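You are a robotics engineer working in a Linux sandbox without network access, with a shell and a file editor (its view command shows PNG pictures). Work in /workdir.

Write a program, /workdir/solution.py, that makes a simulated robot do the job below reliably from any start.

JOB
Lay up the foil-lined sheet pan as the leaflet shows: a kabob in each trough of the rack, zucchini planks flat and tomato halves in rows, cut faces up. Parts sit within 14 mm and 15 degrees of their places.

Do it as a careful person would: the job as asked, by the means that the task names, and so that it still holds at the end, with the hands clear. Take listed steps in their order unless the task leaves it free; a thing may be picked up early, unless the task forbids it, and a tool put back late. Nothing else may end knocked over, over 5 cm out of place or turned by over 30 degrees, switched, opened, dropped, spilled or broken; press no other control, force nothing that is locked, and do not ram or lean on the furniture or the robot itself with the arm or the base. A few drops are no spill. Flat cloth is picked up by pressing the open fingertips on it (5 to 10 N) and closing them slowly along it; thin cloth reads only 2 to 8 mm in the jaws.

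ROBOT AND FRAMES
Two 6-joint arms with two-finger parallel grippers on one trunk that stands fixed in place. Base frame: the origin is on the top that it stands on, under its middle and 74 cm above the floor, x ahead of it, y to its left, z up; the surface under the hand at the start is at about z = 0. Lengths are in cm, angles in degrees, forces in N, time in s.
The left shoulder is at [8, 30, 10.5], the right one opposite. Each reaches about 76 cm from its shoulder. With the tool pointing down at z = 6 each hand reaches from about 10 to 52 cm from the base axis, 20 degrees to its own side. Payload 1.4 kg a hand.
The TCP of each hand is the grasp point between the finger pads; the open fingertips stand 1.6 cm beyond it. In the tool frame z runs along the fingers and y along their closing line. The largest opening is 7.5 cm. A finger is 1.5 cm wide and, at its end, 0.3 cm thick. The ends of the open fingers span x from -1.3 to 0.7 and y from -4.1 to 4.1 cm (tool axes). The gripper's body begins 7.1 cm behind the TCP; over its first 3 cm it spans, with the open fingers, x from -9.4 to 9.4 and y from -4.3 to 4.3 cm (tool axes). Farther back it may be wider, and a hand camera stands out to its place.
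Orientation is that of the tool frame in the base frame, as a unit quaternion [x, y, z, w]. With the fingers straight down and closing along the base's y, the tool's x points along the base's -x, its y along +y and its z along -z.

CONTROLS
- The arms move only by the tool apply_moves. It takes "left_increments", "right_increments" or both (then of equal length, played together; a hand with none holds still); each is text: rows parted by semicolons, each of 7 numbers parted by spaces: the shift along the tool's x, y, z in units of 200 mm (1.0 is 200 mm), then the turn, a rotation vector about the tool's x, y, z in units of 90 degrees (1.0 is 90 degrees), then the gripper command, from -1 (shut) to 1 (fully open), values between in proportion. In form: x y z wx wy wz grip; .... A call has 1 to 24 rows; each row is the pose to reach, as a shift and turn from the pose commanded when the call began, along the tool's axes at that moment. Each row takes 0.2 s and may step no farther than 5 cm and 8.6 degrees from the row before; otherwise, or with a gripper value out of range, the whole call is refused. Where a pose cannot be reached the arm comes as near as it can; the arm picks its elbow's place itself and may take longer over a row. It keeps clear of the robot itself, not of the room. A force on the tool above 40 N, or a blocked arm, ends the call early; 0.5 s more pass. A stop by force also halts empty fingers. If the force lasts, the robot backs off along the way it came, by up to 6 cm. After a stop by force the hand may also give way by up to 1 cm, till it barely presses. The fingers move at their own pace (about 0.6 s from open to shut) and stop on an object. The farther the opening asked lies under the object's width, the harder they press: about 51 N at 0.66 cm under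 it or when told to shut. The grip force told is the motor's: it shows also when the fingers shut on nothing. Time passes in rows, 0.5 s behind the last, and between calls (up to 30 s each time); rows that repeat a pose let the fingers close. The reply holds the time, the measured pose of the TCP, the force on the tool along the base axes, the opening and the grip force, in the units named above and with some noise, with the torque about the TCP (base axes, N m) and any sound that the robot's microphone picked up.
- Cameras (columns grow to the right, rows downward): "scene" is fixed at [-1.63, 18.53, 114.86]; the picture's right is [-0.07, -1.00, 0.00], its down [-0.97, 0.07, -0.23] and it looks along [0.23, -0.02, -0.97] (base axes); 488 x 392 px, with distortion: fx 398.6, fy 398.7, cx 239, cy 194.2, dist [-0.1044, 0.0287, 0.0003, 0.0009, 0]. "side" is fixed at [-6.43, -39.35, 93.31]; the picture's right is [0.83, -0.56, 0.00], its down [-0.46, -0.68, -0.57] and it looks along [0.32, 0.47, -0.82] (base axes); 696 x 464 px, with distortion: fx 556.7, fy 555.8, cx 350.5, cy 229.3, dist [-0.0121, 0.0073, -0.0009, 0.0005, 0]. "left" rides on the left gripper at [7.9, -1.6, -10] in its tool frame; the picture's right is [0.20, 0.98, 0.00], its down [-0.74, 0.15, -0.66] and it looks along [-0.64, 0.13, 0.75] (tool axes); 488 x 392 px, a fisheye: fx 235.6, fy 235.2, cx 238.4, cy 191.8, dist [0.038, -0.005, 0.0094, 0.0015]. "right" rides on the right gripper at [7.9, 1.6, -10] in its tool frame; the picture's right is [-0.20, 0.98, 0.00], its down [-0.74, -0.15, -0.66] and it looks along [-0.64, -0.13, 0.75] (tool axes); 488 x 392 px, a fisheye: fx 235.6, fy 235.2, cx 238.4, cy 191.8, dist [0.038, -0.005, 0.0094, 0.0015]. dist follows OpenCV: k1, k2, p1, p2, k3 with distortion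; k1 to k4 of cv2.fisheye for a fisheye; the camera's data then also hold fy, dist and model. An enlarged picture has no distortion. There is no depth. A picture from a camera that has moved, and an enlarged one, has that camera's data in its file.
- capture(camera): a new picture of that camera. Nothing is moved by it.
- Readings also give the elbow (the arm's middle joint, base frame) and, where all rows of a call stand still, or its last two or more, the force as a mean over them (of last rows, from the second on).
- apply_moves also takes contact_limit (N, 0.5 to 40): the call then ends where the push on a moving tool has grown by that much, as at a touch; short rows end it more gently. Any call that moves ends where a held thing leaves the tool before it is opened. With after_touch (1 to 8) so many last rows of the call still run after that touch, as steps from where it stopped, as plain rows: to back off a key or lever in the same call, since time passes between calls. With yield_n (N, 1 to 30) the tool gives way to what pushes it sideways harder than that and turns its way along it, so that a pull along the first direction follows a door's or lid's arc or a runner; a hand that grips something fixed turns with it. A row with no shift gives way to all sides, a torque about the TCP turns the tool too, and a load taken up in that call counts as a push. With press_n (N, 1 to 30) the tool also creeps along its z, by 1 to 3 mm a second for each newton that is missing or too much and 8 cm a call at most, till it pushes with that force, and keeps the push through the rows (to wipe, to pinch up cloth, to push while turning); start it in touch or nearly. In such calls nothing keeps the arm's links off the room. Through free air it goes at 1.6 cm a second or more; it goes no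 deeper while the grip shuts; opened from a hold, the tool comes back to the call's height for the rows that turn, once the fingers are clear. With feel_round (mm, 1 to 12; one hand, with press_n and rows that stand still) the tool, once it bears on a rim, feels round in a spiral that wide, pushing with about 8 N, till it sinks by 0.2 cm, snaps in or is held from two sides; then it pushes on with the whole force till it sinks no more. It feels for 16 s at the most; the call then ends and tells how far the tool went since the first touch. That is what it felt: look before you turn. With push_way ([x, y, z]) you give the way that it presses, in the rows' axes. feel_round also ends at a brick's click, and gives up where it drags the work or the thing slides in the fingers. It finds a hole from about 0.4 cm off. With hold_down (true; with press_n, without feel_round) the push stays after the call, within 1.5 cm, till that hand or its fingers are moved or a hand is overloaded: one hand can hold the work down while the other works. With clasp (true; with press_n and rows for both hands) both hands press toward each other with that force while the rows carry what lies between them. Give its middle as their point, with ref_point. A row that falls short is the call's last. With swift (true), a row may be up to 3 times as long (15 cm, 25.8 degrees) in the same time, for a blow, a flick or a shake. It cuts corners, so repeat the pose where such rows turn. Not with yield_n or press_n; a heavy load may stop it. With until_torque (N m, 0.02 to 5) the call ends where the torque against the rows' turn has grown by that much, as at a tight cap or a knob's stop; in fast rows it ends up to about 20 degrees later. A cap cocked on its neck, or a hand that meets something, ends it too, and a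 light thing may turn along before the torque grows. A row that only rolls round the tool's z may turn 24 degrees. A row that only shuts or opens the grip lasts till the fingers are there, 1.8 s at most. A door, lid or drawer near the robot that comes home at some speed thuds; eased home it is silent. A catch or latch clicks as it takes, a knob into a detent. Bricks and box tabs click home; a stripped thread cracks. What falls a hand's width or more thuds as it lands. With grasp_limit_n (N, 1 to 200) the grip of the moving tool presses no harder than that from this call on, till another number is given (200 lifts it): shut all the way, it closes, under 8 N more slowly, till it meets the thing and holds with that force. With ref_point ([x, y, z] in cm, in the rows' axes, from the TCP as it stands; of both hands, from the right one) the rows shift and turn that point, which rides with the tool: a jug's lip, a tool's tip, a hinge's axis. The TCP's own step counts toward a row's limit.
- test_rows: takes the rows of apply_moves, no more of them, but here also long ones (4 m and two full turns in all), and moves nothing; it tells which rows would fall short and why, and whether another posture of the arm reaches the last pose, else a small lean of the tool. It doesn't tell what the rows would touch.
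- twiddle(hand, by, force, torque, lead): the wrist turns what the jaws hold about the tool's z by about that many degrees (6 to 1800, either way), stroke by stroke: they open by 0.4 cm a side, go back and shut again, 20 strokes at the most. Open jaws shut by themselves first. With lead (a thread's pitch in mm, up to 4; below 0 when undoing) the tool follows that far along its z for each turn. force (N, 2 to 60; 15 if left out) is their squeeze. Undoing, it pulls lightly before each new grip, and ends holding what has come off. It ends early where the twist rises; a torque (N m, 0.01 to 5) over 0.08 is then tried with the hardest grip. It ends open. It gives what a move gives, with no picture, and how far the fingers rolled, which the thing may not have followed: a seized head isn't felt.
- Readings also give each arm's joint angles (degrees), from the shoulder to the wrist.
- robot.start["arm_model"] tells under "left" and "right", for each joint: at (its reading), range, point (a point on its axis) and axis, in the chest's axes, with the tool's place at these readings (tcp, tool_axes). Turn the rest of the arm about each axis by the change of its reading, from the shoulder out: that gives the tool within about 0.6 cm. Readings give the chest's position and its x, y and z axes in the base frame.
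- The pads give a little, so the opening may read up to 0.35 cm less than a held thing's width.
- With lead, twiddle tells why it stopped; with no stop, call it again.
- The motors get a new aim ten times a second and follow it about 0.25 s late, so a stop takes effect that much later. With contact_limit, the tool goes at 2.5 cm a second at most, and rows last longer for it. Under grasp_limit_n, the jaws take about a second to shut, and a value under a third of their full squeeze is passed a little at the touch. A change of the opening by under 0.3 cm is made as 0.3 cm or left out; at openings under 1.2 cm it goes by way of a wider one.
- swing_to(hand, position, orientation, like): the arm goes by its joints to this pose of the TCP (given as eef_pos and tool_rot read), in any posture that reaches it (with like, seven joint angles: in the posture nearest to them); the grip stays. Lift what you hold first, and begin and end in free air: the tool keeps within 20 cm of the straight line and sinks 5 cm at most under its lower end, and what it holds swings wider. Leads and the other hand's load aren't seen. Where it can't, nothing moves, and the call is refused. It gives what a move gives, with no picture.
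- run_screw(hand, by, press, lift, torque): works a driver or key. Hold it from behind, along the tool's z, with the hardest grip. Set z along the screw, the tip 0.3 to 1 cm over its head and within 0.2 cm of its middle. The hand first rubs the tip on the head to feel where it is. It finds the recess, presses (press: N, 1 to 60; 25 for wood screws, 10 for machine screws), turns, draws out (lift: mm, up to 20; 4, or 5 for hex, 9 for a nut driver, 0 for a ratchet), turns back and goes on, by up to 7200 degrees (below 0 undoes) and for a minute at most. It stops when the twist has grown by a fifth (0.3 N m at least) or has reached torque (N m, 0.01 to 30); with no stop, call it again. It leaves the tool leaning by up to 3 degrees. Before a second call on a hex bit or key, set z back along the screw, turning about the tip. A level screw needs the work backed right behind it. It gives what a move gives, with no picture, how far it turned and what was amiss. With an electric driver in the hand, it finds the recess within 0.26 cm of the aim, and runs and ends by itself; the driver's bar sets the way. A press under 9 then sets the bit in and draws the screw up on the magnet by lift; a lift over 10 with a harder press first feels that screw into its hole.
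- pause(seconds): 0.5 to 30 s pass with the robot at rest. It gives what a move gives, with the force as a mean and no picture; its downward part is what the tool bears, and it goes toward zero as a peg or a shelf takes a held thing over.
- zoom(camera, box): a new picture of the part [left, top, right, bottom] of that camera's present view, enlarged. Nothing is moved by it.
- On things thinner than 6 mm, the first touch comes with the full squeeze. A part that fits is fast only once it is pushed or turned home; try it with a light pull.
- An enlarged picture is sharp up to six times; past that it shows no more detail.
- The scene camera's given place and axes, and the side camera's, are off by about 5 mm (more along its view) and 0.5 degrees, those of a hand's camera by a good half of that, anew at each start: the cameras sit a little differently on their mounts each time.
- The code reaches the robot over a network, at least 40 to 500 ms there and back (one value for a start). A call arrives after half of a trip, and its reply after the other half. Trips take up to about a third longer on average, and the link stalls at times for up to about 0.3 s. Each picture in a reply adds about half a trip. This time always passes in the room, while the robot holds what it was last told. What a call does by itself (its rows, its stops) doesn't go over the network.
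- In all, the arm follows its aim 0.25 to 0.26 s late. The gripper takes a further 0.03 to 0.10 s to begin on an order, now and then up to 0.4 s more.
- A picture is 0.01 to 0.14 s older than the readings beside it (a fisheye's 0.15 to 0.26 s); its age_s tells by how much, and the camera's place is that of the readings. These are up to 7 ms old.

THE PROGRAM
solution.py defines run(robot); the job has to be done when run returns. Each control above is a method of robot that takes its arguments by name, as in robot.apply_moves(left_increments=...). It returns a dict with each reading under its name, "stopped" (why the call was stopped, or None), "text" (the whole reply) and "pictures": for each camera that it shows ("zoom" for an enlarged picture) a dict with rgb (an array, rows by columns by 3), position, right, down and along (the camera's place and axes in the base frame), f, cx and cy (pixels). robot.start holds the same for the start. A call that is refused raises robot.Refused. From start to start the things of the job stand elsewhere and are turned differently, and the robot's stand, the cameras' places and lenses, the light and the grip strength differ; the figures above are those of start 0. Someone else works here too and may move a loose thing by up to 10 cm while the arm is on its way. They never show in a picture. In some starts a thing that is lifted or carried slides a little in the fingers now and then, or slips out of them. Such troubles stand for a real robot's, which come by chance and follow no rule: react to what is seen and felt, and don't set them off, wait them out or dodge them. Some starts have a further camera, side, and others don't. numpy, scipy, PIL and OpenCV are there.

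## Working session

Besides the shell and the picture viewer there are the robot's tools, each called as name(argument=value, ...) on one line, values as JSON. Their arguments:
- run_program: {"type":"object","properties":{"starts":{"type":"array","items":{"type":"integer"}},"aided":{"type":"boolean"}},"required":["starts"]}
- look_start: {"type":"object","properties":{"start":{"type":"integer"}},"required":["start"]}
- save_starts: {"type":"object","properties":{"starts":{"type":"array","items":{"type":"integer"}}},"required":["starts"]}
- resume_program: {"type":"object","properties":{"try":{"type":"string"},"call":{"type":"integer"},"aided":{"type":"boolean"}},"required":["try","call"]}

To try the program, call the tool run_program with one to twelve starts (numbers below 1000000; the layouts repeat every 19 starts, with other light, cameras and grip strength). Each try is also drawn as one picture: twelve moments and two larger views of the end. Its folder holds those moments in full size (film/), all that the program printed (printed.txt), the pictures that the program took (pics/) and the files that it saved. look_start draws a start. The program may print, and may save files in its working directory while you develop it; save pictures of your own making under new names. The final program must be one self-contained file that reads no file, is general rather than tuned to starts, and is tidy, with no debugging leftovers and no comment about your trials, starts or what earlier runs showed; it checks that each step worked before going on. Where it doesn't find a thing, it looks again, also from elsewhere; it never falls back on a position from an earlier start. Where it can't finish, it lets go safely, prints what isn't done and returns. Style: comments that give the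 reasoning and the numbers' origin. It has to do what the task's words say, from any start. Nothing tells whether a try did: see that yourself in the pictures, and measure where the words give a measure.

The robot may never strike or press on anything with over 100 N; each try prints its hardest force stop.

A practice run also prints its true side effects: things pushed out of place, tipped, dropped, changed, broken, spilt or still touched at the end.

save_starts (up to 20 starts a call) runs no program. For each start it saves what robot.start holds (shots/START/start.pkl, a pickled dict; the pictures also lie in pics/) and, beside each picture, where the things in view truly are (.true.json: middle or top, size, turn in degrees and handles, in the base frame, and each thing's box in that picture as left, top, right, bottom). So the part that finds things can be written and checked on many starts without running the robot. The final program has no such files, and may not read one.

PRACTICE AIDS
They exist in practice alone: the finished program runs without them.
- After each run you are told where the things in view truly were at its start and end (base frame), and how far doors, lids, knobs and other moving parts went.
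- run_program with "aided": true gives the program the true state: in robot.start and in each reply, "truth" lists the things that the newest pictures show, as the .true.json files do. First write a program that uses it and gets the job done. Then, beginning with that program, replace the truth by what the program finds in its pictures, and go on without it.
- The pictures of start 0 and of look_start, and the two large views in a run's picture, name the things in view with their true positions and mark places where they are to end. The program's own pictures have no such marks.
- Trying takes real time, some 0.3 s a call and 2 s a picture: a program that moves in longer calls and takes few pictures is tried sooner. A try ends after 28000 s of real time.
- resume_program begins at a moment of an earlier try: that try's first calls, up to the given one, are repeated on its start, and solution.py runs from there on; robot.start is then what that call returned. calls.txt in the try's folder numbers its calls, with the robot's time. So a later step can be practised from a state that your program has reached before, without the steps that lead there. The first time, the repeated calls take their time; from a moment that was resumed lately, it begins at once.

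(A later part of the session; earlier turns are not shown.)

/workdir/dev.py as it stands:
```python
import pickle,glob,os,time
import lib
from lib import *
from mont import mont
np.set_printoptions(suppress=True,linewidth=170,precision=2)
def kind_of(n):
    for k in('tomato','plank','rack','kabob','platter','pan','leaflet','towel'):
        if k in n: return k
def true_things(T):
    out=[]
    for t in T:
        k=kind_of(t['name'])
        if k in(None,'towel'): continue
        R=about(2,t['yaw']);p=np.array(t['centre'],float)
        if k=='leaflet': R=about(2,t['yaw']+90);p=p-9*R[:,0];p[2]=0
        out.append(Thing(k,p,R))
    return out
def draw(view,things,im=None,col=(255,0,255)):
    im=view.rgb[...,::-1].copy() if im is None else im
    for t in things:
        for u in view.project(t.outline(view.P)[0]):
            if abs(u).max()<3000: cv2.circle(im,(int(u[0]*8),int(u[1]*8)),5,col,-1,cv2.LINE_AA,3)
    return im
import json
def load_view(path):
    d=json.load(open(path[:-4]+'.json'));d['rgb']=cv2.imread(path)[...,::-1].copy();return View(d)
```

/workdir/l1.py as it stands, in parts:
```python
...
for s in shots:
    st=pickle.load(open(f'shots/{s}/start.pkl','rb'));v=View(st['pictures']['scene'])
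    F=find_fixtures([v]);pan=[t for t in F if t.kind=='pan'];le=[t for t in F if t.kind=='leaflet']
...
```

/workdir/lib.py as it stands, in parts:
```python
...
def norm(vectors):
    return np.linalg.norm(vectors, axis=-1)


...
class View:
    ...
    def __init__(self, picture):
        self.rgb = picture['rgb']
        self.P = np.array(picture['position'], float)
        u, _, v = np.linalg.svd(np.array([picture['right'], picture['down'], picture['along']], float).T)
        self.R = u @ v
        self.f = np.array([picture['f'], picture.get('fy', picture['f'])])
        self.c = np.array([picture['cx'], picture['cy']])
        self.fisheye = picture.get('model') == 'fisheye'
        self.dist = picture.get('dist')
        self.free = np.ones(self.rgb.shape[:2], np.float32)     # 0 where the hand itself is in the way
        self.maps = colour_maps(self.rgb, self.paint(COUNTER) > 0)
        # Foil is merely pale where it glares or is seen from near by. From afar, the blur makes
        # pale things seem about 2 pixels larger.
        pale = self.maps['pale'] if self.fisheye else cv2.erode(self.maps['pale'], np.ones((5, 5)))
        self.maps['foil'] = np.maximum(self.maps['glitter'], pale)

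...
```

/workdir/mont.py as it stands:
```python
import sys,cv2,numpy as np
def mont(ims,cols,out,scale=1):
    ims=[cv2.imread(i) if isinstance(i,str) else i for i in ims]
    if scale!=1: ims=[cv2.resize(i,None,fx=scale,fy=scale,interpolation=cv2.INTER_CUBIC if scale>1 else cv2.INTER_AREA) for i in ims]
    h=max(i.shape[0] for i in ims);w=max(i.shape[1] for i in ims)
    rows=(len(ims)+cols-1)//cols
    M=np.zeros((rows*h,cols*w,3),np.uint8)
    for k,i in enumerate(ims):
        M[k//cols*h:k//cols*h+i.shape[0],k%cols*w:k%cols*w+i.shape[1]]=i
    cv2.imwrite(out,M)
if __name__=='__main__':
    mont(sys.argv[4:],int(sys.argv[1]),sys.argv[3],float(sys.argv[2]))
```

View /workdir/m.png

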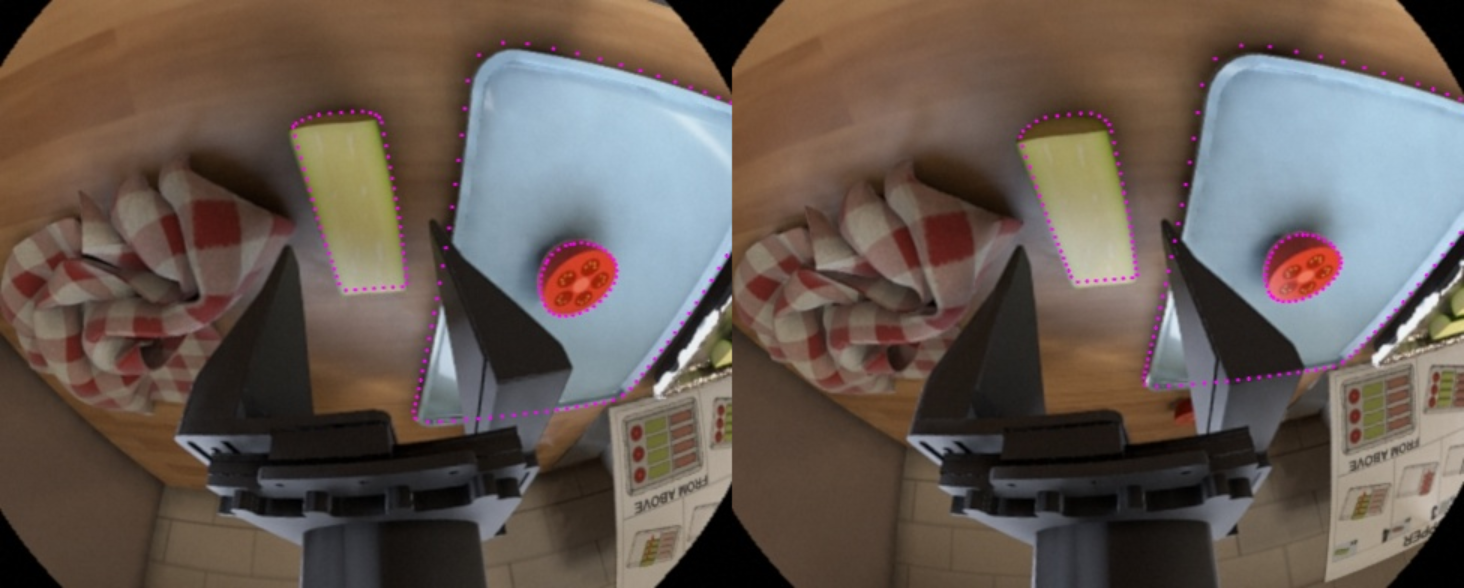

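save_starts(starts=[1100,1119,1138,1157,1176,1195,1214,1233,1252,1271,1290,1309,1328,1347,1366,1385,1404,1423,1442,1461])

```text
shots/1100: start.pkl, pics/000_scene.true.json, pics/000_right.true.json, pics/000_left.true.json, pics/000_side.true.json
shots/1119: start.pkl, pics/000_scene.true.json, pics/000_right.true.json, pics/000_left.true.json, pics/000_side.true.json
shots/1138: start.pkl, pics/000_scene.true.json, pics/000_right.true.json, pics/000_left.true.json, pics/000_side.true.json
shots/1157: start.pkl, pics/000_scene.true.json, pics/000_right.true.json, pics/000_left.true.json, pics/000_side.true.json
shots/1176: start.pkl, pics/000_scene.true.json, pics/000_right.true.json, pics/000_left.true.json, pics/000_side.true.json
shots/1195: start.pkl, pics/000_scene.true.json, pics/000_right.true.json, pics/000_left.true.json, pics/000_side.true.json
shots/1214: start.pkl, pics/000_scene.true.json, pics/000_right.true.json, pics/000_left.true.json, pics/000_side.true.json
shots/1233: start.pkl, pics/000_scene.true.json, pics/000_right.true.json, pics/000_left.true.json, pics/000_side.true.json
shots/1252: start.pkl, pics/000_scene.true.json, pics/000_right.true.json, pics/000_left.true.json, pics/000_side.true.json
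shots/1271: start.pkl, pics/000_scene.true.json, pics/000_right.true.json, pics/000_left.true.json, pics/000_side.true.json
shots/1290: start.pkl, pics/000_scene.true.json, pics/000_right.true.json, pics/000_left.true.json, pics/000_side.true.json
shots/1309: start.pkl, pics/000_scene.true.json, pics/000_right.true.json, pics/000_left.true.json, pics/000_side.true.json
shots/1328: start.pkl, pics/000_scene.true.json, pics/000_right.true.json, pics/000_left.true.json, pics/000_side.true.json
shots/1347: start.pkl, pics/000_scene.true.json, pics/000_right.true.json, pics/000_left.true.json, pics/000_side.true.json
shots/1366: start.pkl, pics/000_scene.true.json, pics/000_right.true.json, pics/000_left.true.json, pics/000_side.true.json
shots/1385: start.pkl, pics/000_scene.true.json, pics/000_right.true.json, pics/000_left.true.json, pics/000_side.true.json
shots/1404: start.pkl, pics/000_scene.true.json, pics/000_right.true.json, pics/000_left.true.json, pics/000_side.true.json
shots/1423: start.pkl, pics/000_scene.true.json, pics/000_right.true.json, pics/000_left.true.json, pics/000_side.true.json
shots/1442: start.pkl, pics/000_scene.true.json, pics/000_right.true.json, pics/000_left.true.json, pics/000_side.true.json
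shots/1461: start.pkl, pics/000_scene.true.json, pics/000_right.true.json, pics/000_left.true.json, pics/000_side.true.json
```

save_starts(starts=[1102,1121,1140,1159,1178,1197,1216,1235,1254,1273,1113,1132,1151,1170,1189,1208,1227,1246,1265,1284])

```text
shots/1102: start.pkl, pics/000_scene.true.json, pics/000_right.true.json, pics/000_left.true.json, pics/000_side.true.json
shots/1121: start.pkl, pics/000_scene.true.json, pics/000_right.true.json, pics/000_left.true.json, pics/000_side.true.json
shots/1140: start.pkl, pics/000_scene.true.json, pics/000_right.true.json, pics/000_left.true.json, pics/000_side.true.json
shots/1159: start.pkl, pics/000_scene.true.json, pics/000_right.true.json, pics/000_left.true.json, pics/000_side.true.json
shots/1178: start.pkl, pics/000_scene.true.json, pics/000_right.true.json, pics/000_left.true.json, pics/000_side.true.json
shots/1197: start.pkl, pics/000_scene.true.json, pics/000_right.true.json, pics/000_left.true.json, pics/000_side.true.json
shots/1216: start.pkl, pics/000_scene.true.json, pics/000_right.true.json, pics/000_left.true.json, pics/000_side.true.json
shots/1235: start.pkl, pics/000_scene.true.json, pics/000_right.true.json, pics/000_left.true.json, pics/000_side.true.json
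shots/1254: start.pkl, pics/000_scene.true.json, pics/000_right.true.json, pics/000_left.true.json, pics/000_side.true.json
shots/1273: start.pkl, pics/000_scene.true.json, pics/000_right.true.json, pics/000_left.true.json, pics/000_side.true.json
shots/1113: start.pkl, pics/000_scene.true.json, pics/000_right.true.json, pics/000_left.true.json, pics/000_side.true.json
shots/1132: start.pkl, pics/000_scene.true.json, pics/000_right.true.json, pics/000_left.true.json, pics/000_side.true.json
shots/1151: start.pkl, pics/000_scene.true.json, pics/000_right.true.json, pics/000_left.true.json, pics/000_side.true.json
shots/1170: start.pkl, pics/000_scene.true.json, pics/000_right.true.json, pics/000_left.true.json, pics/000_side.true.json
shots/1189: start.pkl, pics/000_scene.true.json, pics/000_right.true.json, pics/000_left.true.json, pics/000_side.true.json
shots/1208: start.pkl, pics/000_scene.true.json, pics/000_right.true.json, pics/000_left.true.json, pics/000_side.true.json
shots/1227: start.pkl, pics/000_scene.true.json, pics/000_right.true.json, pics/000_left.true.json, pics/000_side.true.json
shots/1246: start.pkl, pics/000_scene.true.json, pics/000_right.true.json, pics/000_left.true.json, pics/000_side.true.json
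shots/1265: start.pkl, pics/000_scene.true.json, pics/000_right.true.json, pics/000_left.true.json, pics/000_side.true.json
shots/1284: start.pkl, pics/000_scene.true.json, pics/000_right.true.json, pics/000_left.true.json, pics/000_side.true.json
```

save_starts(starts=[1500,1501,1502,1503,1504,1505,1506,1507,1508,1509,1510,1511,1512,1513,1514,1515,1516,1517,1518,1519])

```text
shots/1500: start.pkl, pics/000_scene.true.json, pics/000_right.true.json, pics/000_left.true.json, pics/000_side.true.json
shots/1501: start.pkl, pics/000_scene.true.json, pics/000_right.true.json, pics/000_left.true.json, pics/000_side.true.json
shots/1502: start.pkl, pics/000_scene.true.json, pics/000_right.true.json, pics/000_left.true.json, pics/000_side.true.json
shots/1503: start.pkl, pics/000_scene.true.json, pics/000_right.true.json, pics/000_left.true.json, pics/000_side.true.json
shots/1504: start.pkl, pics/000_scene.true.json, pics/000_right.true.json, pics/000_left.true.json, pics/000_side.true.json
shots/1505: start.pkl, pics/000_scene.true.json, pics/000_right.true.json, pics/000_left.true.json, pics/000_side.true.json
shots/1506: start.pkl, pics/000_scene.true.json, pics/000_right.true.json, pics/000_left.true.json, pics/000_side.true.json
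shots/1507: start.pkl, pics/000_scene.true.json, pics/000_right.true.json, pics/000_left.true.json, pics/000_side.true.json
shots/1508: start.pkl, pics/000_scene.true.json, pics/000_right.true.json, pics/000_left.true.json, pics/000_side.true.json
shots/1509: start.pkl, pics/000_scene.true.json, pics/000_right.true.json, pics/000_left.true.json, pics/000_side.true.json
shots/1510: start.pkl, pics/000_scene.true.json, pics/000_right.true.json, pics/000_left.true.json, pics/000_side.true.json
shots/1511: start.pkl, pics/000_scene.true.json, pics/000_right.true.json, pics/000_left.true.json, pics/000_side.true.json
shots/1512: start.pkl, pics/000_scene.true.json, pics/000_right.true.json, pics/000_left.true.json, pics/000_side.true.json
shots/1513: start.pkl, pics/000_scene.true.json, pics/000_right.true.json, pics/000_left.true.json, pics/000_side.true.json
shots/1514: start.pkl, pics/000_scene.true.json, pics/000_right.true.json, pics/000_left.true.json, pics/000_side.true.json
shots/1515: start.pkl, pics/000_scene.true.json, pics/000_right.true.json, pics/000_left.true.json, pics/000_side.true.json
shots/1516: start.pkl, pics/000_scene.true.json, pics/000_right.true.json, pics/000_left.true.json, pics/000_side.true.json
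shots/1517: start.pkl, pics/000_scene.true.json, pics/000_right.true.json, pics/000_left.true.json, pics/000_side.true.json
shots/1518: start.pkl, pics/000_scene.true.json, pics/000_right.true.json, pics/000_left.true.json, pics/000_side.true.json
shots/1519: start.pkl, pics/000_scene.true.json, pics/000_right.true.json, pics/000_left.true.json, pics/000_side.true.json
```

```bash
cd /workdir; python3 - <<'E'
from dev import *
S=[s for s in sorted(int(s) for s in os.listdir('shots') if s.isdigit()) if s>1000]
ims=[];info=[]
for s in S:
    p=pickle.load(open(f'shots/{s}/start.pkl','rb'))['pictures']['scene'];P=np.array(p['position'])
    ob=np.degrees(np.arctan2(norm(P[:2]-[35,10]),P[2]))
    info.append((s,s%19,P.round(),round(ob),p['rgb']))
sel=sorted(info,key=lambda r:-(r[2][0]+(r[2][2]-115)*.3))[:8]+sorted(info,key=lambda r:-r[3])[:7]+sorted(info,key=lambda r:r[4].mean())[:3]+sorted(info,key=lambda r:-r[4].mean())[:2]
for r in sel:
    print(r[:4]);im=cv2.resize(r[4][...,::-1],(320,257));cv2.putText(im,str(r[0]),(4,18),0,.6,(255,255,255),2);ims.append(im)
cv2.imwrite('m.png',np.vstack([np.hstack(ims[i:i+5]) for i in range(0,20,5)]))
E
```

```text
(1504, 3, array([ 25.,  -7., 118.]), 9)
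(1214, 17, array([ 25., -20., 117.]), 15)
(1271, 17, array([ 22., -16., 118.]), 14)
(1290, 17, array([ 22., -16., 118.]), 14)
(1366, 17, array([ 22., -18., 118.]), 15)
(1138, 17, array([ 21., -15., 118.]), 13)
(1252, 17, array([ 20., -15., 118.]), 14)
(1512, 11, array([ 11.,  33., 147.]), 13)
(1442, 17, array([-17.,  74.,  71.]), 49)
(1176, 17, array([-21., -54.,  90.]), 43)
(1119, 17, array([-13., -53.,  95.]), 40)
(1500, 18, array([-16.,  29., 111.]), 26)
(1157, 17, array([-13.,   4., 111.]), 24)
(1309, 17, array([-23.,  -9., 145.]), 23)
(1347, 17, array([-12.,  -2., 112.]), 23)
(1507, 6, array([ -6.,  36., 147.]), 18)
(1265, 11, array([ 21.,  38., 110.]), 16)
(1442, 17, array([-17.,  74.,  71.]), 49)
(1513, 12, array([ 16.,  11., 112.]), 10)
(1254, 0, array([ -0.,  14., 151.]), 13)
```

View /workdir/m.png

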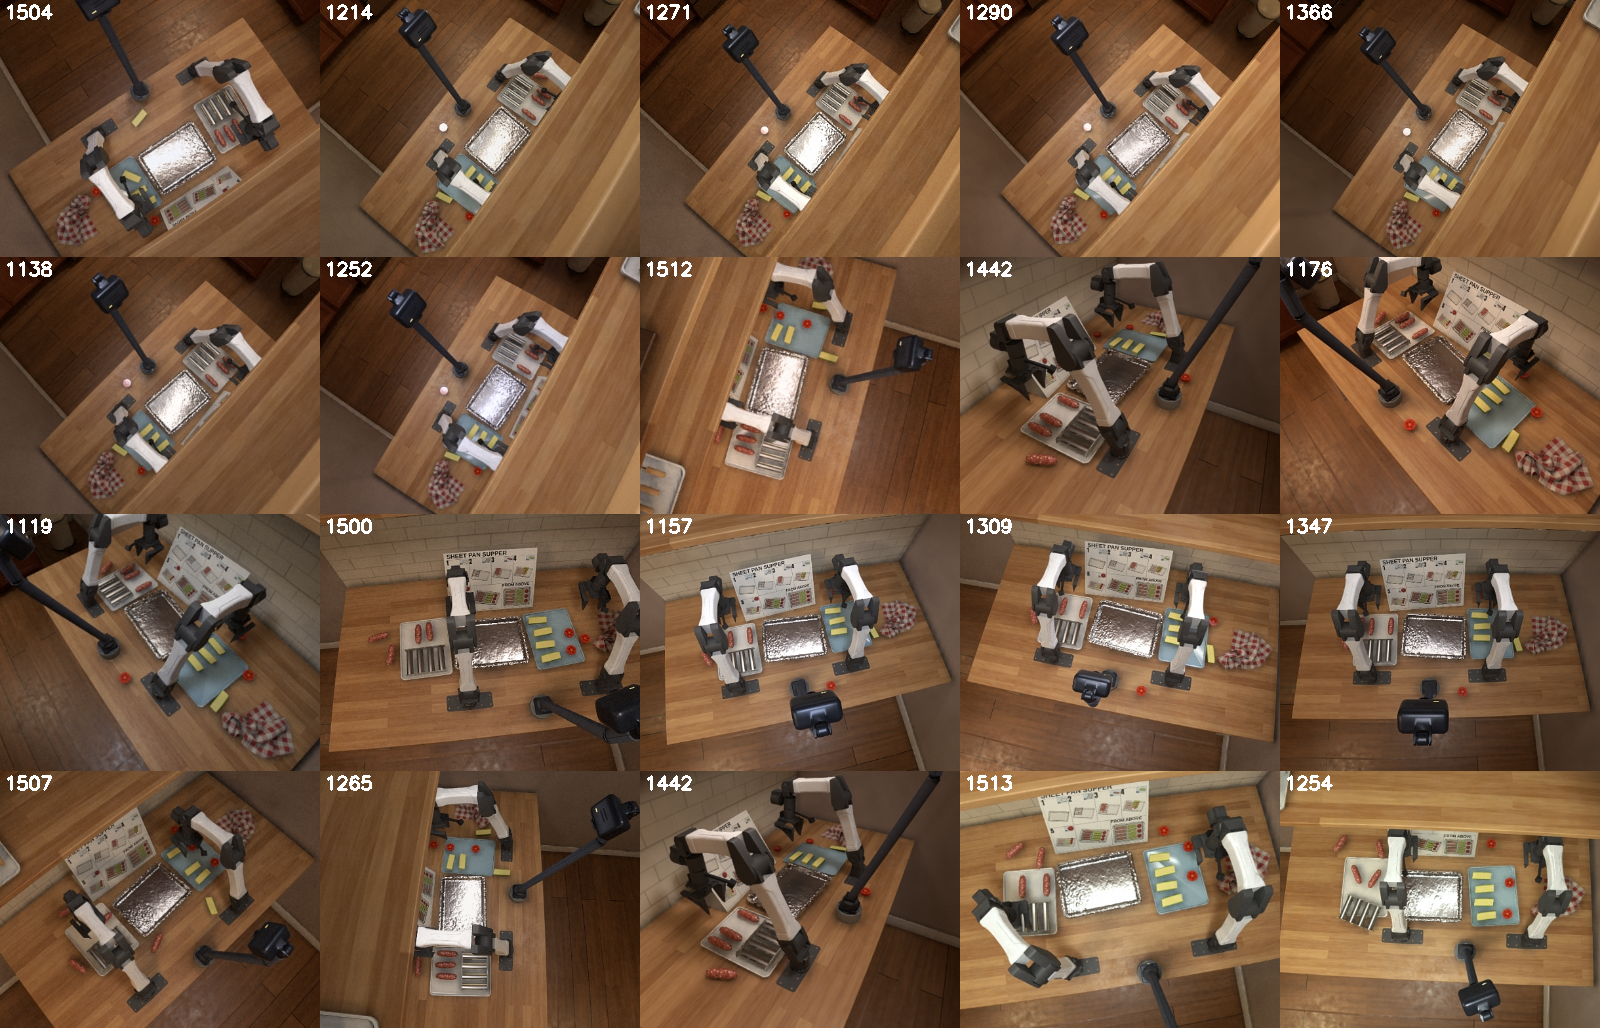

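run_program(starts=[1214,1271,1442,1176,1119,1504,1265,1507], aided=true)

```text
start 1214: the program ran to its end; ended at 1135 s after 592 calls; force stops 0; side effects: none; picture: runs/070_start1214/film.png
truly, at the start (base frame, cm): foil-lined sheet pan middle [27.8, -2.9, 1.2], turned -4.0 degrees; kabob rack middle [20.1, 28.8, 1.7], turned 0.0 degrees; shaped beef kabob middle [34.4, 36.9, 1.9], turned 2.0 degrees; zucchini plank middle [22.8, -47.6, 0.9], turned -169.0 degrees; shaped beef kabob middle [33.8, 31.5, 1.9], turned -2.0 degrees; zucchini plank middle [26.1, -28.4, 1.3], turned -93.0 degrees; shaped beef kabob middle [25.8, 46.0, 1.5], turned -155.0 degrees; zucchini plank middle [32.7, -29.2, 1.3], turned -88.0 degrees; shaped beef kabob middle [33.9, 20.7, 1.9], turned -2.0 degrees; zucchini plank middle [39.3, -28.4, 1.3], turned -95.0 degrees; tomato half middle [-2.1, -16.3, 1.2], turned -170.0 degrees; tomato half middle [52.8, -31.3, 1.2], turned -137.0 degrees; tomato half middle [40.4, -47.2, 1.2], turned -157.0 degrees; vegetable platter middle [29.4, -33.5, 0.6], turned -90.0 degrees; meat platter middle [26.9, 28.8, 0.6], turned -90.0 degrees; leaflet middle [54.7, 1.7, 13.3], turned -86.0 degrees
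truly, at the end (base frame, cm): foil-lined sheet pan middle [27.8, -2.9, 1.2], turned -4.0 degrees; kabob rack middle [28.9, 5.7, 1.7], turned -94.0 degrees; shaped beef kabob middle [26.4, 5.6, 2.9], turned -94.0 degrees; zucchini plank middle [20.3, -5.8, 1.3], turned 86.0 degrees; shaped beef kabob middle [31.2, 5.6, 2.9], turned 86.0 degrees; zucchini plank middle [30.2, -6.7, 1.3], turned -93.0 degrees; shaped beef kabob middle [21.8, 6.1, 2.9], turned 86.0 degrees; zucchini plank middle [35.2, -7.1, 1.3], turned -94.0 degrees; shaped beef kabob middle [36.2, 5.1, 2.9], turned -94.0 degrees; zucchini plank middle [25.4, -6.2, 1.3], turned -93.0 degrees; tomato half middle [27.1, -14.8, 1.6], turned 106.0 degrees; tomato half middle [20.5, -14.1, 1.6], turned 7.0 degrees; tomato half middle [33.5, -15.1, 1.6], turned -120.0 degrees
The plank needs another try: the held thing left the tool.
The plank needs another try: the held thing left the tool.
The pan is laid up as the leaflet shows.

start 1271: the program ran to its end; ended at 1199 s after 587 calls; force stops 0; side effects: pan tomato broken; picture: runs/070_start1271/film.png
truly, at the start (base frame, cm): foil-lined sheet pan middle [27.8, -2.9, 1.2], turned -4.0 degrees; kabob rack middle [20.1, 28.8, 1.7], turned 0.0 degrees; shaped beef kabob middle [34.4, 36.9, 1.9], turned 2.0 degrees; zucchini plank middle [22.8, -47.6, 0.9], turned -169.0 degrees; shaped beef kabob middle [33.8, 31.5, 1.9], turned -2.0 degrees; zucchini plank middle [26.1, -28.4, 1.3], turned -93.0 degrees; shaped beef kabob middle [25.8, 46.0, 1.5], turned -155.0 degrees; zucchini plank middle [32.7, -29.2, 1.3], turned -88.0 degrees; shaped beef kabob middle [33.9, 20.7, 1.9], turned -2.0 degrees; zucchini plank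 middle [39.3, -28.4, 1.3], turned -95.0 degrees; tomato half middle [-2.1, -16.3, 1.2], turned -170.0 degrees; tomato half middle [52.8, -31.3, 1.2], turned -137.0 degrees; tomato half middle [40.4, -47.2, 1.2], turned -157.0 degrees; vegetable platter middle [29.4, -33.5, 0.6], turned -90.0 degrees; meat platter middle [26.9, 28.8, 0.6], turned -90.0 degrees; leaflet middle [54.7, 1.7, 13.3], turned -86.0 degrees
truly, at the end (base frame, cm): foil-lined sheet pan middle [27.8, -2.9, 1.2], turned -4.0 degrees; kabob rack middle [28.6, 5.6, 1.7], turned -95.0 degrees; shaped beef kabob middle [26.2, 5.9, 2.9], turned -95.0 degrees; zucchini plank middle [20.2, -6.0, 1.3], turned -94.0 degrees; shaped beef kabob middle [31.0, 5.5, 2.8], turned -95.0 degrees; zucchini plank middle [30.0, -6.9, 1.3], turned -93.0 degrees; shaped beef kabob middle [21.5, 6.2, 2.9], turned 85.0 degrees; zucchini plank middle [34.9, -7.3, 1.3], turned -94.0 degrees; shaped beef kabob middle [35.9, 5.0, 2.9], turned -95.0 degrees; zucchini plank middle [25.1, -6.3, 1.3], turned -94.0 degrees; tomato half middle [26.9, -15.1, 1.6], turned 118.0 degrees; tomato half middle [20.4, -14.4, 1.6], turned -89.0 degrees; tomato half middle [33.5, -15.4, 1.6], turned -145.0 degrees
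The rack needs another try: the held thing left the tool.
The pan is laid up as the leaflet shows.

start 1442: the program ran to its end; ended at 3530 s after 1774 calls; force stops 0; side effects: none; picture: runs/070_start1442/film.png
truly, at the start (base frame, cm): foil-lined sheet pan middle [27.8, -2.9, 1.2], turned -4.0 degrees; kabob rack middle [20.1, 28.8, 1.7], turned 0.0 degrees; shaped beef kabob middle [34.4, 36.9, 1.9], turned 2.0 degrees; zucchini plank middle [22.8, -47.6, 0.9], turned -169.0 degrees; shaped beef kabob middle [33.8, 31.5, 1.9], turned -2.0 degrees; zucchini plank middle [26.1, -28.4, 1.3], turned -93.0 degrees; shaped beef kabob middle [25.8, 46.0, 1.5], turned -155.0 degrees; zucchini plank middle [32.7, -29.2, 1.3], turned -88.0 degrees; shaped beef kabob middle [33.9, 20.7, 1.9], turned -2.0 degrees; zucchini plank middle [39.3, -28.4, 1.3], turned -95.0 degrees; tomato half middle [-2.1, -16.3, 1.2], turned -170.0 degrees; tomato half middle [52.8, -31.3, 1.2], turned -137.0 degrees; tomato half middle [40.4, -47.2, 1.2], turned -157.0 degrees; vegetable platter middle [29.4, -33.5, 0.6], turned -90.0 degrees; meat platter middle [26.9, 28.8, 0.6], turned -90.0 degrees; leaflet middle [54.7, 1.7, 13.3], turned -86.0 degrees
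truly, at the end (base frame, cm): foil-lined sheet pan middle [28.3, -2.8, 1.2], turned -6.0 degrees; kabob rack middle [29.0, 4.5, 1.7], turned -86.0 degrees; shaped beef kabob middle [13.4, 9.1, 1.5], turned -91.0 degrees; zucchini plank middle [22.8, -47.6, 0.9], turned -169.0 degrees; shaped beef kabob middle [29.7, 7.8, 3.8], turned -63.0 degrees; zucchini plank middle [35.7, -6.7, 1.3], turned 86.0 degrees; shaped beef kabob middle [22.6, 23.3, 1.9], turned -178.0 degrees; zucchini plank middle [30.2, -6.9, 1.3], turned 93.0 degrees; shaped beef kabob middle [36.0, 5.7, 2.9], turned -86.0 degrees; zucchini plank middle [25.4, -7.2, 1.3], turned -85.0 degrees; tomato half middle [-2.1, -16.3, 1.2], turned -170.0 degrees; tomato half middle [52.8, -31.3, 1.2], turned -137.0 degrees; tomato half middle [40.4, -47.2, 1.2], turned -157.0 degrees
The kabob needs another try: the held thing left the tool.
The kabob needs another try: the held thing left the tool.
The kabob needs another try: it is not where it was seen.
The kabob needs another try: it is not where it was seen.
The kabob needs another try: it is not where it was seen.
The kabob needs another try: it is not where it was seen.
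The kabob needs another try: it is not where it was seen.
The kabob needs another try: it is not where it was seen.
The kabob needs another try: it is not where it was seen.
The kabob needs another try: it is not where it was seen.
The kabob needs another try: it is not where it was seen.
The kabob needs another try: it is not where it was seen.
The kabob needs another try: it is not where it was seen.
The kabob needs another try: it is not where it was seen.
The kabob needs another try: it is not where it was seen.
The kabob needs another try: it is not where it was seen.
The kabob needs another try: it is not where it was seen.
The kabob needs another try: it is not where it was seen.
The kabob needs another try: it is not where it was seen.
The kabob needs another try: the held thing left the tool.
The kabob needs another try: it is not where it was seen.
The kabob needs another try: the held thing left the tool.
The kabob needs another try: the held thing left the tool.
The kabob needs another try: the held thing left the tool.
The kabob needs another try: the force on the tool changed by as much as was asked.
The rack needs another try: the force on the tool changed by as much as was asked.
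The kabob needs another try: it is not where it was seen.
The kabob needs another try: the held thing left the tool.
The rack needs another try: the force on the tool changed by as much as was asked.
The rack needs another try: the force on the tool changed by as much as was asked.
The kabob needs another try: it is not where it was seen.
The tomato needs another try: it is not where it was seen.
The kabob needs another try: the force on the tool changed by as much as was asked.
Not in place: 1 x rack, 4 x kabob, 4 x plank, 3 x tomato

start 1176: the program ran to its end; ended at 961 s after 547 calls; force stops 0; side effects: none; picture: runs/070_start1176/film.png
truly, at the start (base frame, cm): foil-lined sheet pan middle [27.8, -2.9, 1.2], turned -4.0 degrees; kabob rack middle [20.1, 28.8, 1.7], turned 0.0 degrees; shaped beef kabob middle [34.4, 36.9, 1.9], turned 2.0 degrees; zucchini plank middle [22.8, -47.6, 0.9], turned -169.0 degrees; shaped beef kabob middle [33.8, 31.5, 1.9], turned -2.0 degrees; zucchini plank middle [26.1, -28.4, 1.3], turned -93.0 degrees; shaped beef kabob middle [25.8, 46.0, 1.5], turned -155.0 degrees; zucchini plank middle [32.7, -29.2, 1.3], turned -88.0 degrees; shaped beef kabob middle [33.9, 20.7, 1.9], turned -2.0 degrees; zucchini plank middle [39.3, -28.4, 1.3], turned -95.0 degrees; tomato half middle [-2.1, -16.3, 1.2], turned -170.0 degrees; tomato half middle [52.8, -31.3, 1.2], turned -137.0 degrees; tomato half middle [40.4, -47.2, 1.2], turned -157.0 degrees; vegetable platter middle [29.4, -33.5, 0.6], turned -90.0 degrees; meat platter middle [26.9, 28.8, 0.6], turned -90.0 degrees; leaflet middle [54.7, 1.7, 13.3], turned -86.0 degrees
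truly, at the end (base frame, cm): foil-lined sheet pan middle [27.8, -2.9, 1.2], turned -4.0 degrees; kabob rack middle [28.7, 5.9, 1.7], turned -95.0 degrees; shaped beef kabob middle [26.2, 6.0, 2.9], turned -94.0 degrees; zucchini plank middle [20.1, -5.8, 1.3], turned -94.0 degrees; shaped beef kabob middle [31.1, 5.8, 2.8], turned -95.0 degrees; zucchini plank middle [29.9, -6.7, 1.3], turned -94.0 degrees; shaped beef kabob middle [21.5, 6.4, 2.8], turned 85.0 degrees; zucchini plank middle [34.8, -7.3, 1.3], turned -94.0 degrees; shaped beef kabob middle [35.9, 5.4, 2.9], turned -95.0 degrees; zucchini plank middle [25.1, -6.2, 1.3], turned -94.0 degrees; tomato half middle [26.8, -14.9, 1.6], turned 142.0 degrees; tomato half middle [33.2, -15.3, 1.6], turned 7.0 degrees; tomato half middle [20.2, -14.2, 1.6], turned -121.0 degrees
The plank needs another try: the held thing left the tool.
The plank needs another try: the held thing left the tool.
The pan is laid up as the leaflet shows.

start 1119: the program ran to its end; ended at 912 s after 472 calls; force stops 0; side effects: none; picture: runs/070_start1119/film.png
truly, at the start (base frame, cm): foil-lined sheet pan middle [27.8, -2.9, 1.2], turned -4.0 degrees; kabob rack middle [20.1, 28.8, 1.7], turned 0.0 degrees; shaped beef kabob middle [34.4, 36.9, 1.9], turned 2.0 degrees; zucchini plank middle [22.8, -47.6, 0.9], turned -169.0 degrees; shaped beef kabob middle [33.8, 31.5, 1.9], turned -2.0 degrees; zucchini plank middle [26.1, -28.4, 1.3], turned -93.0 degrees; shaped beef kabob middle [25.8, 46.0, 1.5], turned -155.0 degrees; zucchini plank middle [32.7, -29.2, 1.3], turned -88.0 degrees; shaped beef kabob middle [33.9, 20.7, 1.9], turned -2.0 degrees; zucchini plank middle [39.3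, -28.4, 1.3], turned -95.0 degrees; tomato half middle [-2.1, -16.3, 1.2], turned -170.0 degrees; tomato half middle [52.8, -31.3, 1.2], turned -137.0 degrees; tomato half middle [40.4, -47.2, 1.2], turned -157.0 degrees; vegetable platter middle [29.4, -33.5, 0.6], turned -90.0 degrees; meat platter middle [26.9, 28.8, 0.6], turned -90.0 degrees; leaflet middle [54.7, 1.7, 13.3], turned -86.0 degrees
truly, at the end (base frame, cm): foil-lined sheet pan middle [27.8, -2.9, 1.2], turned -4.0 degrees; kabob rack middle [28.7, 6.0, 1.7], turned -94.0 degrees; shaped beef kabob middle [26.2, 6.1, 2.9], turned -94.0 degrees; zucchini plank middle [20.2, -6.1, 1.3], turned -94.0 degrees; shaped beef kabob middle [31.1, 5.8, 2.8], turned -94.0 degrees; zucchini plank middle [30.1, -6.9, 1.3], turned -94.0 degrees; shaped beef kabob middle [21.5, 6.4, 2.8], turned 86.0 degrees; zucchini plank middle [25.3, -6.3, 1.3], turned -94.0 degrees; shaped beef kabob middle [35.9, 5.5, 2.9], turned -94.0 degrees; zucchini plank middle [35.0, -7.4, 1.3], turned -94.0 degrees; tomato half middle [26.9, -14.7, 1.6], turned 118.0 degrees; tomato half middle [33.4, -15.3, 1.6], turned 7.0 degrees; tomato half middle [20.4, -14.3, 1.6], turned 46.0 degrees
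The kabob needs another try: it is not where it was seen.
The pan is laid up as the leaflet shows.

start 1504: the program ran to its end; ended at 917 s after 481 calls; force stops 0; side effects: none; picture: runs/070_start1504/film.png
truly, at the start (base frame, cm): foil-lined sheet pan middle [39.1, -3.2, 1.2], turned -1.0 degrees; kabob rack middle [29.7, 29.7, 1.7], turned -3.0 degrees; shaped beef kabob middle [41.2, 48.5, 1.5], turned 115.0 degrees; zucchini plank middle [11.2, -7.9, 0.9], turned -73.0 degrees; shaped beef kabob middle [43.5, 31.7, 1.9], turned -5.0 degrees; zucchini plank middle [33.9, -27.7, 1.3], turned -147.0 degrees; shaped beef kabob middle [43.8, 26.3, 1.9], turned -1.0 degrees; zucchini plank middle [42.7, -29.2, 1.3], turned -88.0 degrees; shaped beef kabob middle [42.9, 20.9, 1.9], turned -5.0 degrees; zucchini plank middle [49.3, -28.4, 1.3], turned -95.0 degrees; tomato half middle [30.9, -39.5, 1.6], turned -90.0 degrees; tomato half middle [30.3, -47.0, 1.3], turned -118.0 degrees; tomato half middle [59.1, -30.4, 1.2], turned -170.0 degrees; vegetable platter middle [39.4, -33.5, 0.6], turned -90.0 degrees; meat platter middle [36.5, 29.4, 0.6], turned -93.0 degrees; leaflet middle [66.4, -4.8, 13.3], turned -91.0 degrees
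truly, at the end (base frame, cm): foil-lined sheet pan middle [39.1, -3.2, 1.2], turned -1.0 degrees; kabob rack middle [39.3, 5.1, 1.7], turned -90.0 degrees; shaped beef kabob middle [32.1, 5.0, 2.8], turned -90.0 degrees; zucchini plank middle [31.8, -6.7, 1.3], turned -90.0 degrees; shaped beef kabob middle [36.9, 5.1, 2.8], turned -90.0 degrees; zucchini plank middle [41.7, -6.9, 1.3], turned -90.0 degrees; shaped beef kabob middle [46.6, 5.0, 2.9], turned -90.0 degrees; zucchini plank middle [36.7, -6.8, 1.3], turned 90.0 degrees; shaped beef kabob middle [41.8, 5.2, 2.9], turned -90.0 degrees; zucchini plank middle [46.6, -6.8, 1.3], turned -90.0 degrees; tomato half middle [45.3, -15.1, 1.6], turned -102.0 degrees; tomato half middle [39.1, -14.9, 1.6], turned -20.0 degrees; tomato half middle [32.5, -14.9, 1.6], turned 81.0 degrees
The plank needs another try: the held thing left the tool.
The plank needs another try: it is not where it was seen.
The pan is laid up as the leaflet shows.

start 1265: the program ran to its end; ended at 778 s after 435 calls; force stops 0; side effects: none; picture: runs/070_start1265/film.png
truly, at the start (base frame, cm): foil-lined sheet pan middle [29.4, 8.3, 1.2], turned 3.0 degrees; kabob rack middle [21.3, 40.8, 1.7], turned 2.0 degrees; shaped beef kabob middle [49.4, 40.1, 1.5], turned 94.0 degrees; zucchini plank middle [20.3, -38.3, 0.9], turned 9.0 degrees; shaped beef kabob middle [34.9, 44.0, 1.9], turned 0.0 degrees; zucchini plank middle [8.9, -12.3, 0.9], turned -1.0 degrees; shaped beef kabob middle [35.7, 38.7, 1.9], turned 4.0 degrees; zucchini plank middle [31.4, -17.9, 1.3], turned -90.0 degrees; shaped beef kabob middle [35.4, 33.2, 1.9], turned 0.0 degrees; zucchini plank middle [38.0, -17.3, 1.3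], turned -97.0 degrees; tomato half middle [24.3, -26.1, 1.6], turned 174.0 degrees; tomato half middle [49.1, -28.1, 1.2], turned 18.0 degrees; tomato half middle [39.1, -26.5, 1.6], turned -15.0 degrees; vegetable platter middle [27.9, -22.1, 0.6], turned -92.0 degrees; meat platter middle [28.1, 41.1, 0.6], turned -88.0 degrees; leaflet middle [55.3, 10.4, 13.3], turned -89.0 degrees
truly, at the end (base frame, cm): foil-lined sheet pan middle [29.4, 8.3, 1.2], turned 3.0 degrees; kabob rack middle [29.0, 16.5, 1.7], turned -86.0 degrees; shaped beef kabob middle [21.9, 16.1, 2.9], turned -86.0 degrees; zucchini plank middle [22.4, 4.2, 1.3], turned 94.0 degrees; shaped beef kabob middle [26.5, 16.4, 2.9], turned -86.0 degrees; zucchini plank middle [27.4, 4.3, 1.3], turned -86.0 degrees; shaped beef kabob middle [36.1, 16.9, 2.9], turned -86.0 degrees; zucchini plank middle [32.4, 4.9, 1.3], turned -86.0 degrees; shaped beef kabob middle [31.4, 16.7, 2.9], turned -86.0 degrees; zucchini plank middle [37.2, 5.2, 1.3], turned -86.0 degrees; tomato half middle [30.1, -3.6, 1.6], turned -126.0 degrees; tomato half middle [23.6, -3.9, 1.6], turned 18.0 degrees; tomato half middle [36.6, -3.2, 1.6], turned -15.0 degrees
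The pan is laid up as the leaflet shows.

start 1507: the program ran to its end; ended at 904 s after 447 calls; force stops 0; side effects: none; picture: runs/070_start1507/film.png
truly, at the start (base frame, cm): foil-lined sheet pan middle [38.1, -2.0, 1.2], turned 3.0 degrees; kabob rack middle [32.6, 29.5, 1.7], turned 0.0 degrees; shaped beef kabob middle [61.6, 33.5, 1.5], turned 79.0 degrees; zucchini plank middle [29.5, -29.2, 1.3], turned -86.0 degrees; shaped beef kabob middle [36.6, 46.1, 1.5], turned 13.0 degrees; zucchini plank middle [36.1, -28.4, 1.3], turned -93.0 degrees; shaped beef kabob middle [19.7, 11.6, 1.5], turned 115.0 degrees; zucchini plank middle [15.5, -20.9, 0.9], turned -26.0 degrees; shaped beef kabob middle [45.1, 23.1, 2.0], turned -82.0 degrees; zucchini plank middle [49.3, -28.4, 1.3], turned -95.0 degrees; tomato half middle [30.9, -39.5, 1.6], turned -90.0 degrees; tomato half middle [45.6, -37.3, 1.6], turned 89.0 degrees; tomato half middle [59.3, -38.4, 1.2], turned 167.0 degrees; meat platter middle [39.4, 29.5, 0.6], turned -90.0 degrees; vegetable platter middle [39.4, -33.5, 0.6], turned -90.0 degrees; checked tea towel middle [35.6, -64.0, 1.8], its own corners [[32.6, -56.0, 0.1], [26.8, -61.8, 1.8], [42.5, -74.5, 0.1], [49.5, -59.7, 0.1]], 33% lying open
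truly, at the end (base frame, cm): foil-lined sheet pan middle [38.1, -2.0, 1.2], turned 3.0 degrees; kabob rack middle [37.6, 6.3, 1.7], turned -87.0 degrees; shaped beef kabob middle [30.5, 6.0, 2.9], turned 93.0 degrees; zucchini plank middle [41.0, -5.7, 1.3], turned -86.0 degrees; shaped beef kabob middle [35.2, 6.2, 2.8], turned -87.0 degrees; zucchini plank middle [46.0, -5.2, 1.3], turned -86.0 degrees; shaped beef kabob middle [40.0, 6.4, 2.8], turned 93.0 degrees; zucchini plank middle [35.8, -5.9, 1.3], turned 94.0 degrees; shaped beef kabob middle [44.8, 6.7, 2.8], turned 93.0 degrees; zucchini plank middle [31.1, -6.1, 1.3], turned -85.0 degrees; tomato half middle [38.8, -14.1, 1.6], turned -90.0 degrees; tomato half middle [45.1, -13.6, 1.6], turned 89.0 degrees; tomato half middle [32.6, -14.4, 1.6], turned 179.0 degrees
The pan is laid up as the leaflet shows.
```

```bash
cd /workdir; awk '/MOVE tomato/{f=1} f' runs/070_start1271/log.txt | grep -v "rack \[\|survey\|locate\|TEXT\|doubt\|wide" | cut -c1-170; cat runs/070_start1271/printed.txt
```

```text
 779 389 MOVE tomato [ 39.28 -48.59   1.15] 0.02 -> [ 32.28 -16.75   1.55] right [0.  0.  0.  0.  1.2] lean 0.0 skew 0 6.6 0.0 0.0
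 800 394   seen tomato [ 39.27 -48.61   1.16] m [-0.01 -0.02  0.01 -0.07 -0.03  0.19] support 0.91
 804 396   at [-0.12 -0.   -0.04] F [0.0, 0.5, 0.4]
 808 399   at [-0.02 -0.01  0.02] F [0.6, -1.2, 0.4]
 811 402 shut 4.46 4.8
 813 404   seen tomato [ 0.19 -0.21  1.2 ] m [-0.09  0.01  0.06 -0.45  1.45 -0.04] support 0.85
 820 407   pan check [array([ 0.1, -0. ,  0. ])]
 820 408   seen tomato [ 0.08 -0.21  1.3 ] m [-0.14 -0.01  0.1  -0.64  2.57  0.06] support 0.61
 826 411   at [-0.01 -0.03 -0.07] F [-1.3, -1.5, -0.2]
 830 414   at [0.01 0.12 0.  ] F [-0.4, -0.6, -0.8]
 831 415 opened 5.15
 847 427 SEARCH tomato
 913 463 MOVE tomato [ -2.84 -17.63   1.15] 0.06 -> [ 25.79 -16.23   1.55] left [10.   0.   0.   0.   1.2] lean 0.0 skew 0 6.6 0.31 0.11
 950 468   seen tomato [ -2.88 -17.63   1.19] m [-0.04 -0.    0.04 -0.26 -0.19  0.15] support 0.91
 954 470   at [-0.03  0.1  -0.15] F [-0.7, -2.3, 0.9]
 957 472   at [-0.04 -0.09  0.04] F [-0.5, -0.7, 0.7]
 961 475 shut 4.54 2.2
 963 477   seen tomato [ 0.04 -0.09  1.38] m [ 0.06 -0.04  0.04  0.48 -0.4  -0.11] support 0.85
 973 480   pan check [array([0., 0., 0.])]
 973 481   seen tomato [ 0.07 -0.12  1.45] m [ 0.02 -0.03  0.08  0.16  0.71 -0.05] support 0.89
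 979 484   at [ 0.03 -0.11  0.1 ] F [1.2, -3.2, -0.1]
 983 487   at [ 0.11 -0.17  0.34] F [-0.7, 2.6, -1.4]
 984 488 opened 5.26
1002 500 SEARCH tomato
1138 550 MOVE tomato [ 50.87 -32.34   1.15] 0.1 -> [ 19.31 -15.71   1.55] right [0.  0.  0.  0.  1.2] lean 0.0 skew 0 6.6 0.0 0.0
1150 554   seen tomato [ 50.87 -32.34   1.15] m [-0.   -0.    0.    0.08 -0.1  -0.13] support 0.92
1156 558   at [ 0.04  0.04 -0.03] F [0.2, -0.4, -0.5]
1160 561   at [ 0.05 -0.04  0.08] F [-1.7, 0.7, -1.0]
1167 566   STOPPED stopped in row 1 (right hand): the held thing left the tool; the commanded pose is now the measured one _width: 4.07 | right_gripper_force: 4.0 | right
1167 566 shut 4.07 4.0
1169 568   seen tomato [ 0.17 -0.22  1.12] m [-0.17 -0.    0.03 -0.52  2.91 -0.01] support 0.68
1177 571   pan check [array([ 0., -0.,  0.])]
1177 572   seen tomato [ 0.15 -0.21  1.15] m [-0.03  0.01  0.02 -0.65  0.61 -0.03] support 0.69
1182 574   at [-0.06 -0.15  0.  ] F [-0.8, 0.2, 1.1]
1183 575   at [-0.04 -0.06  0.02] F [0.3, 0.1, 0.5]
1184 576 opened 4.75
The rack needs another try: the held thing left the tool.
The pan is laid up as the leaflet shows.
```

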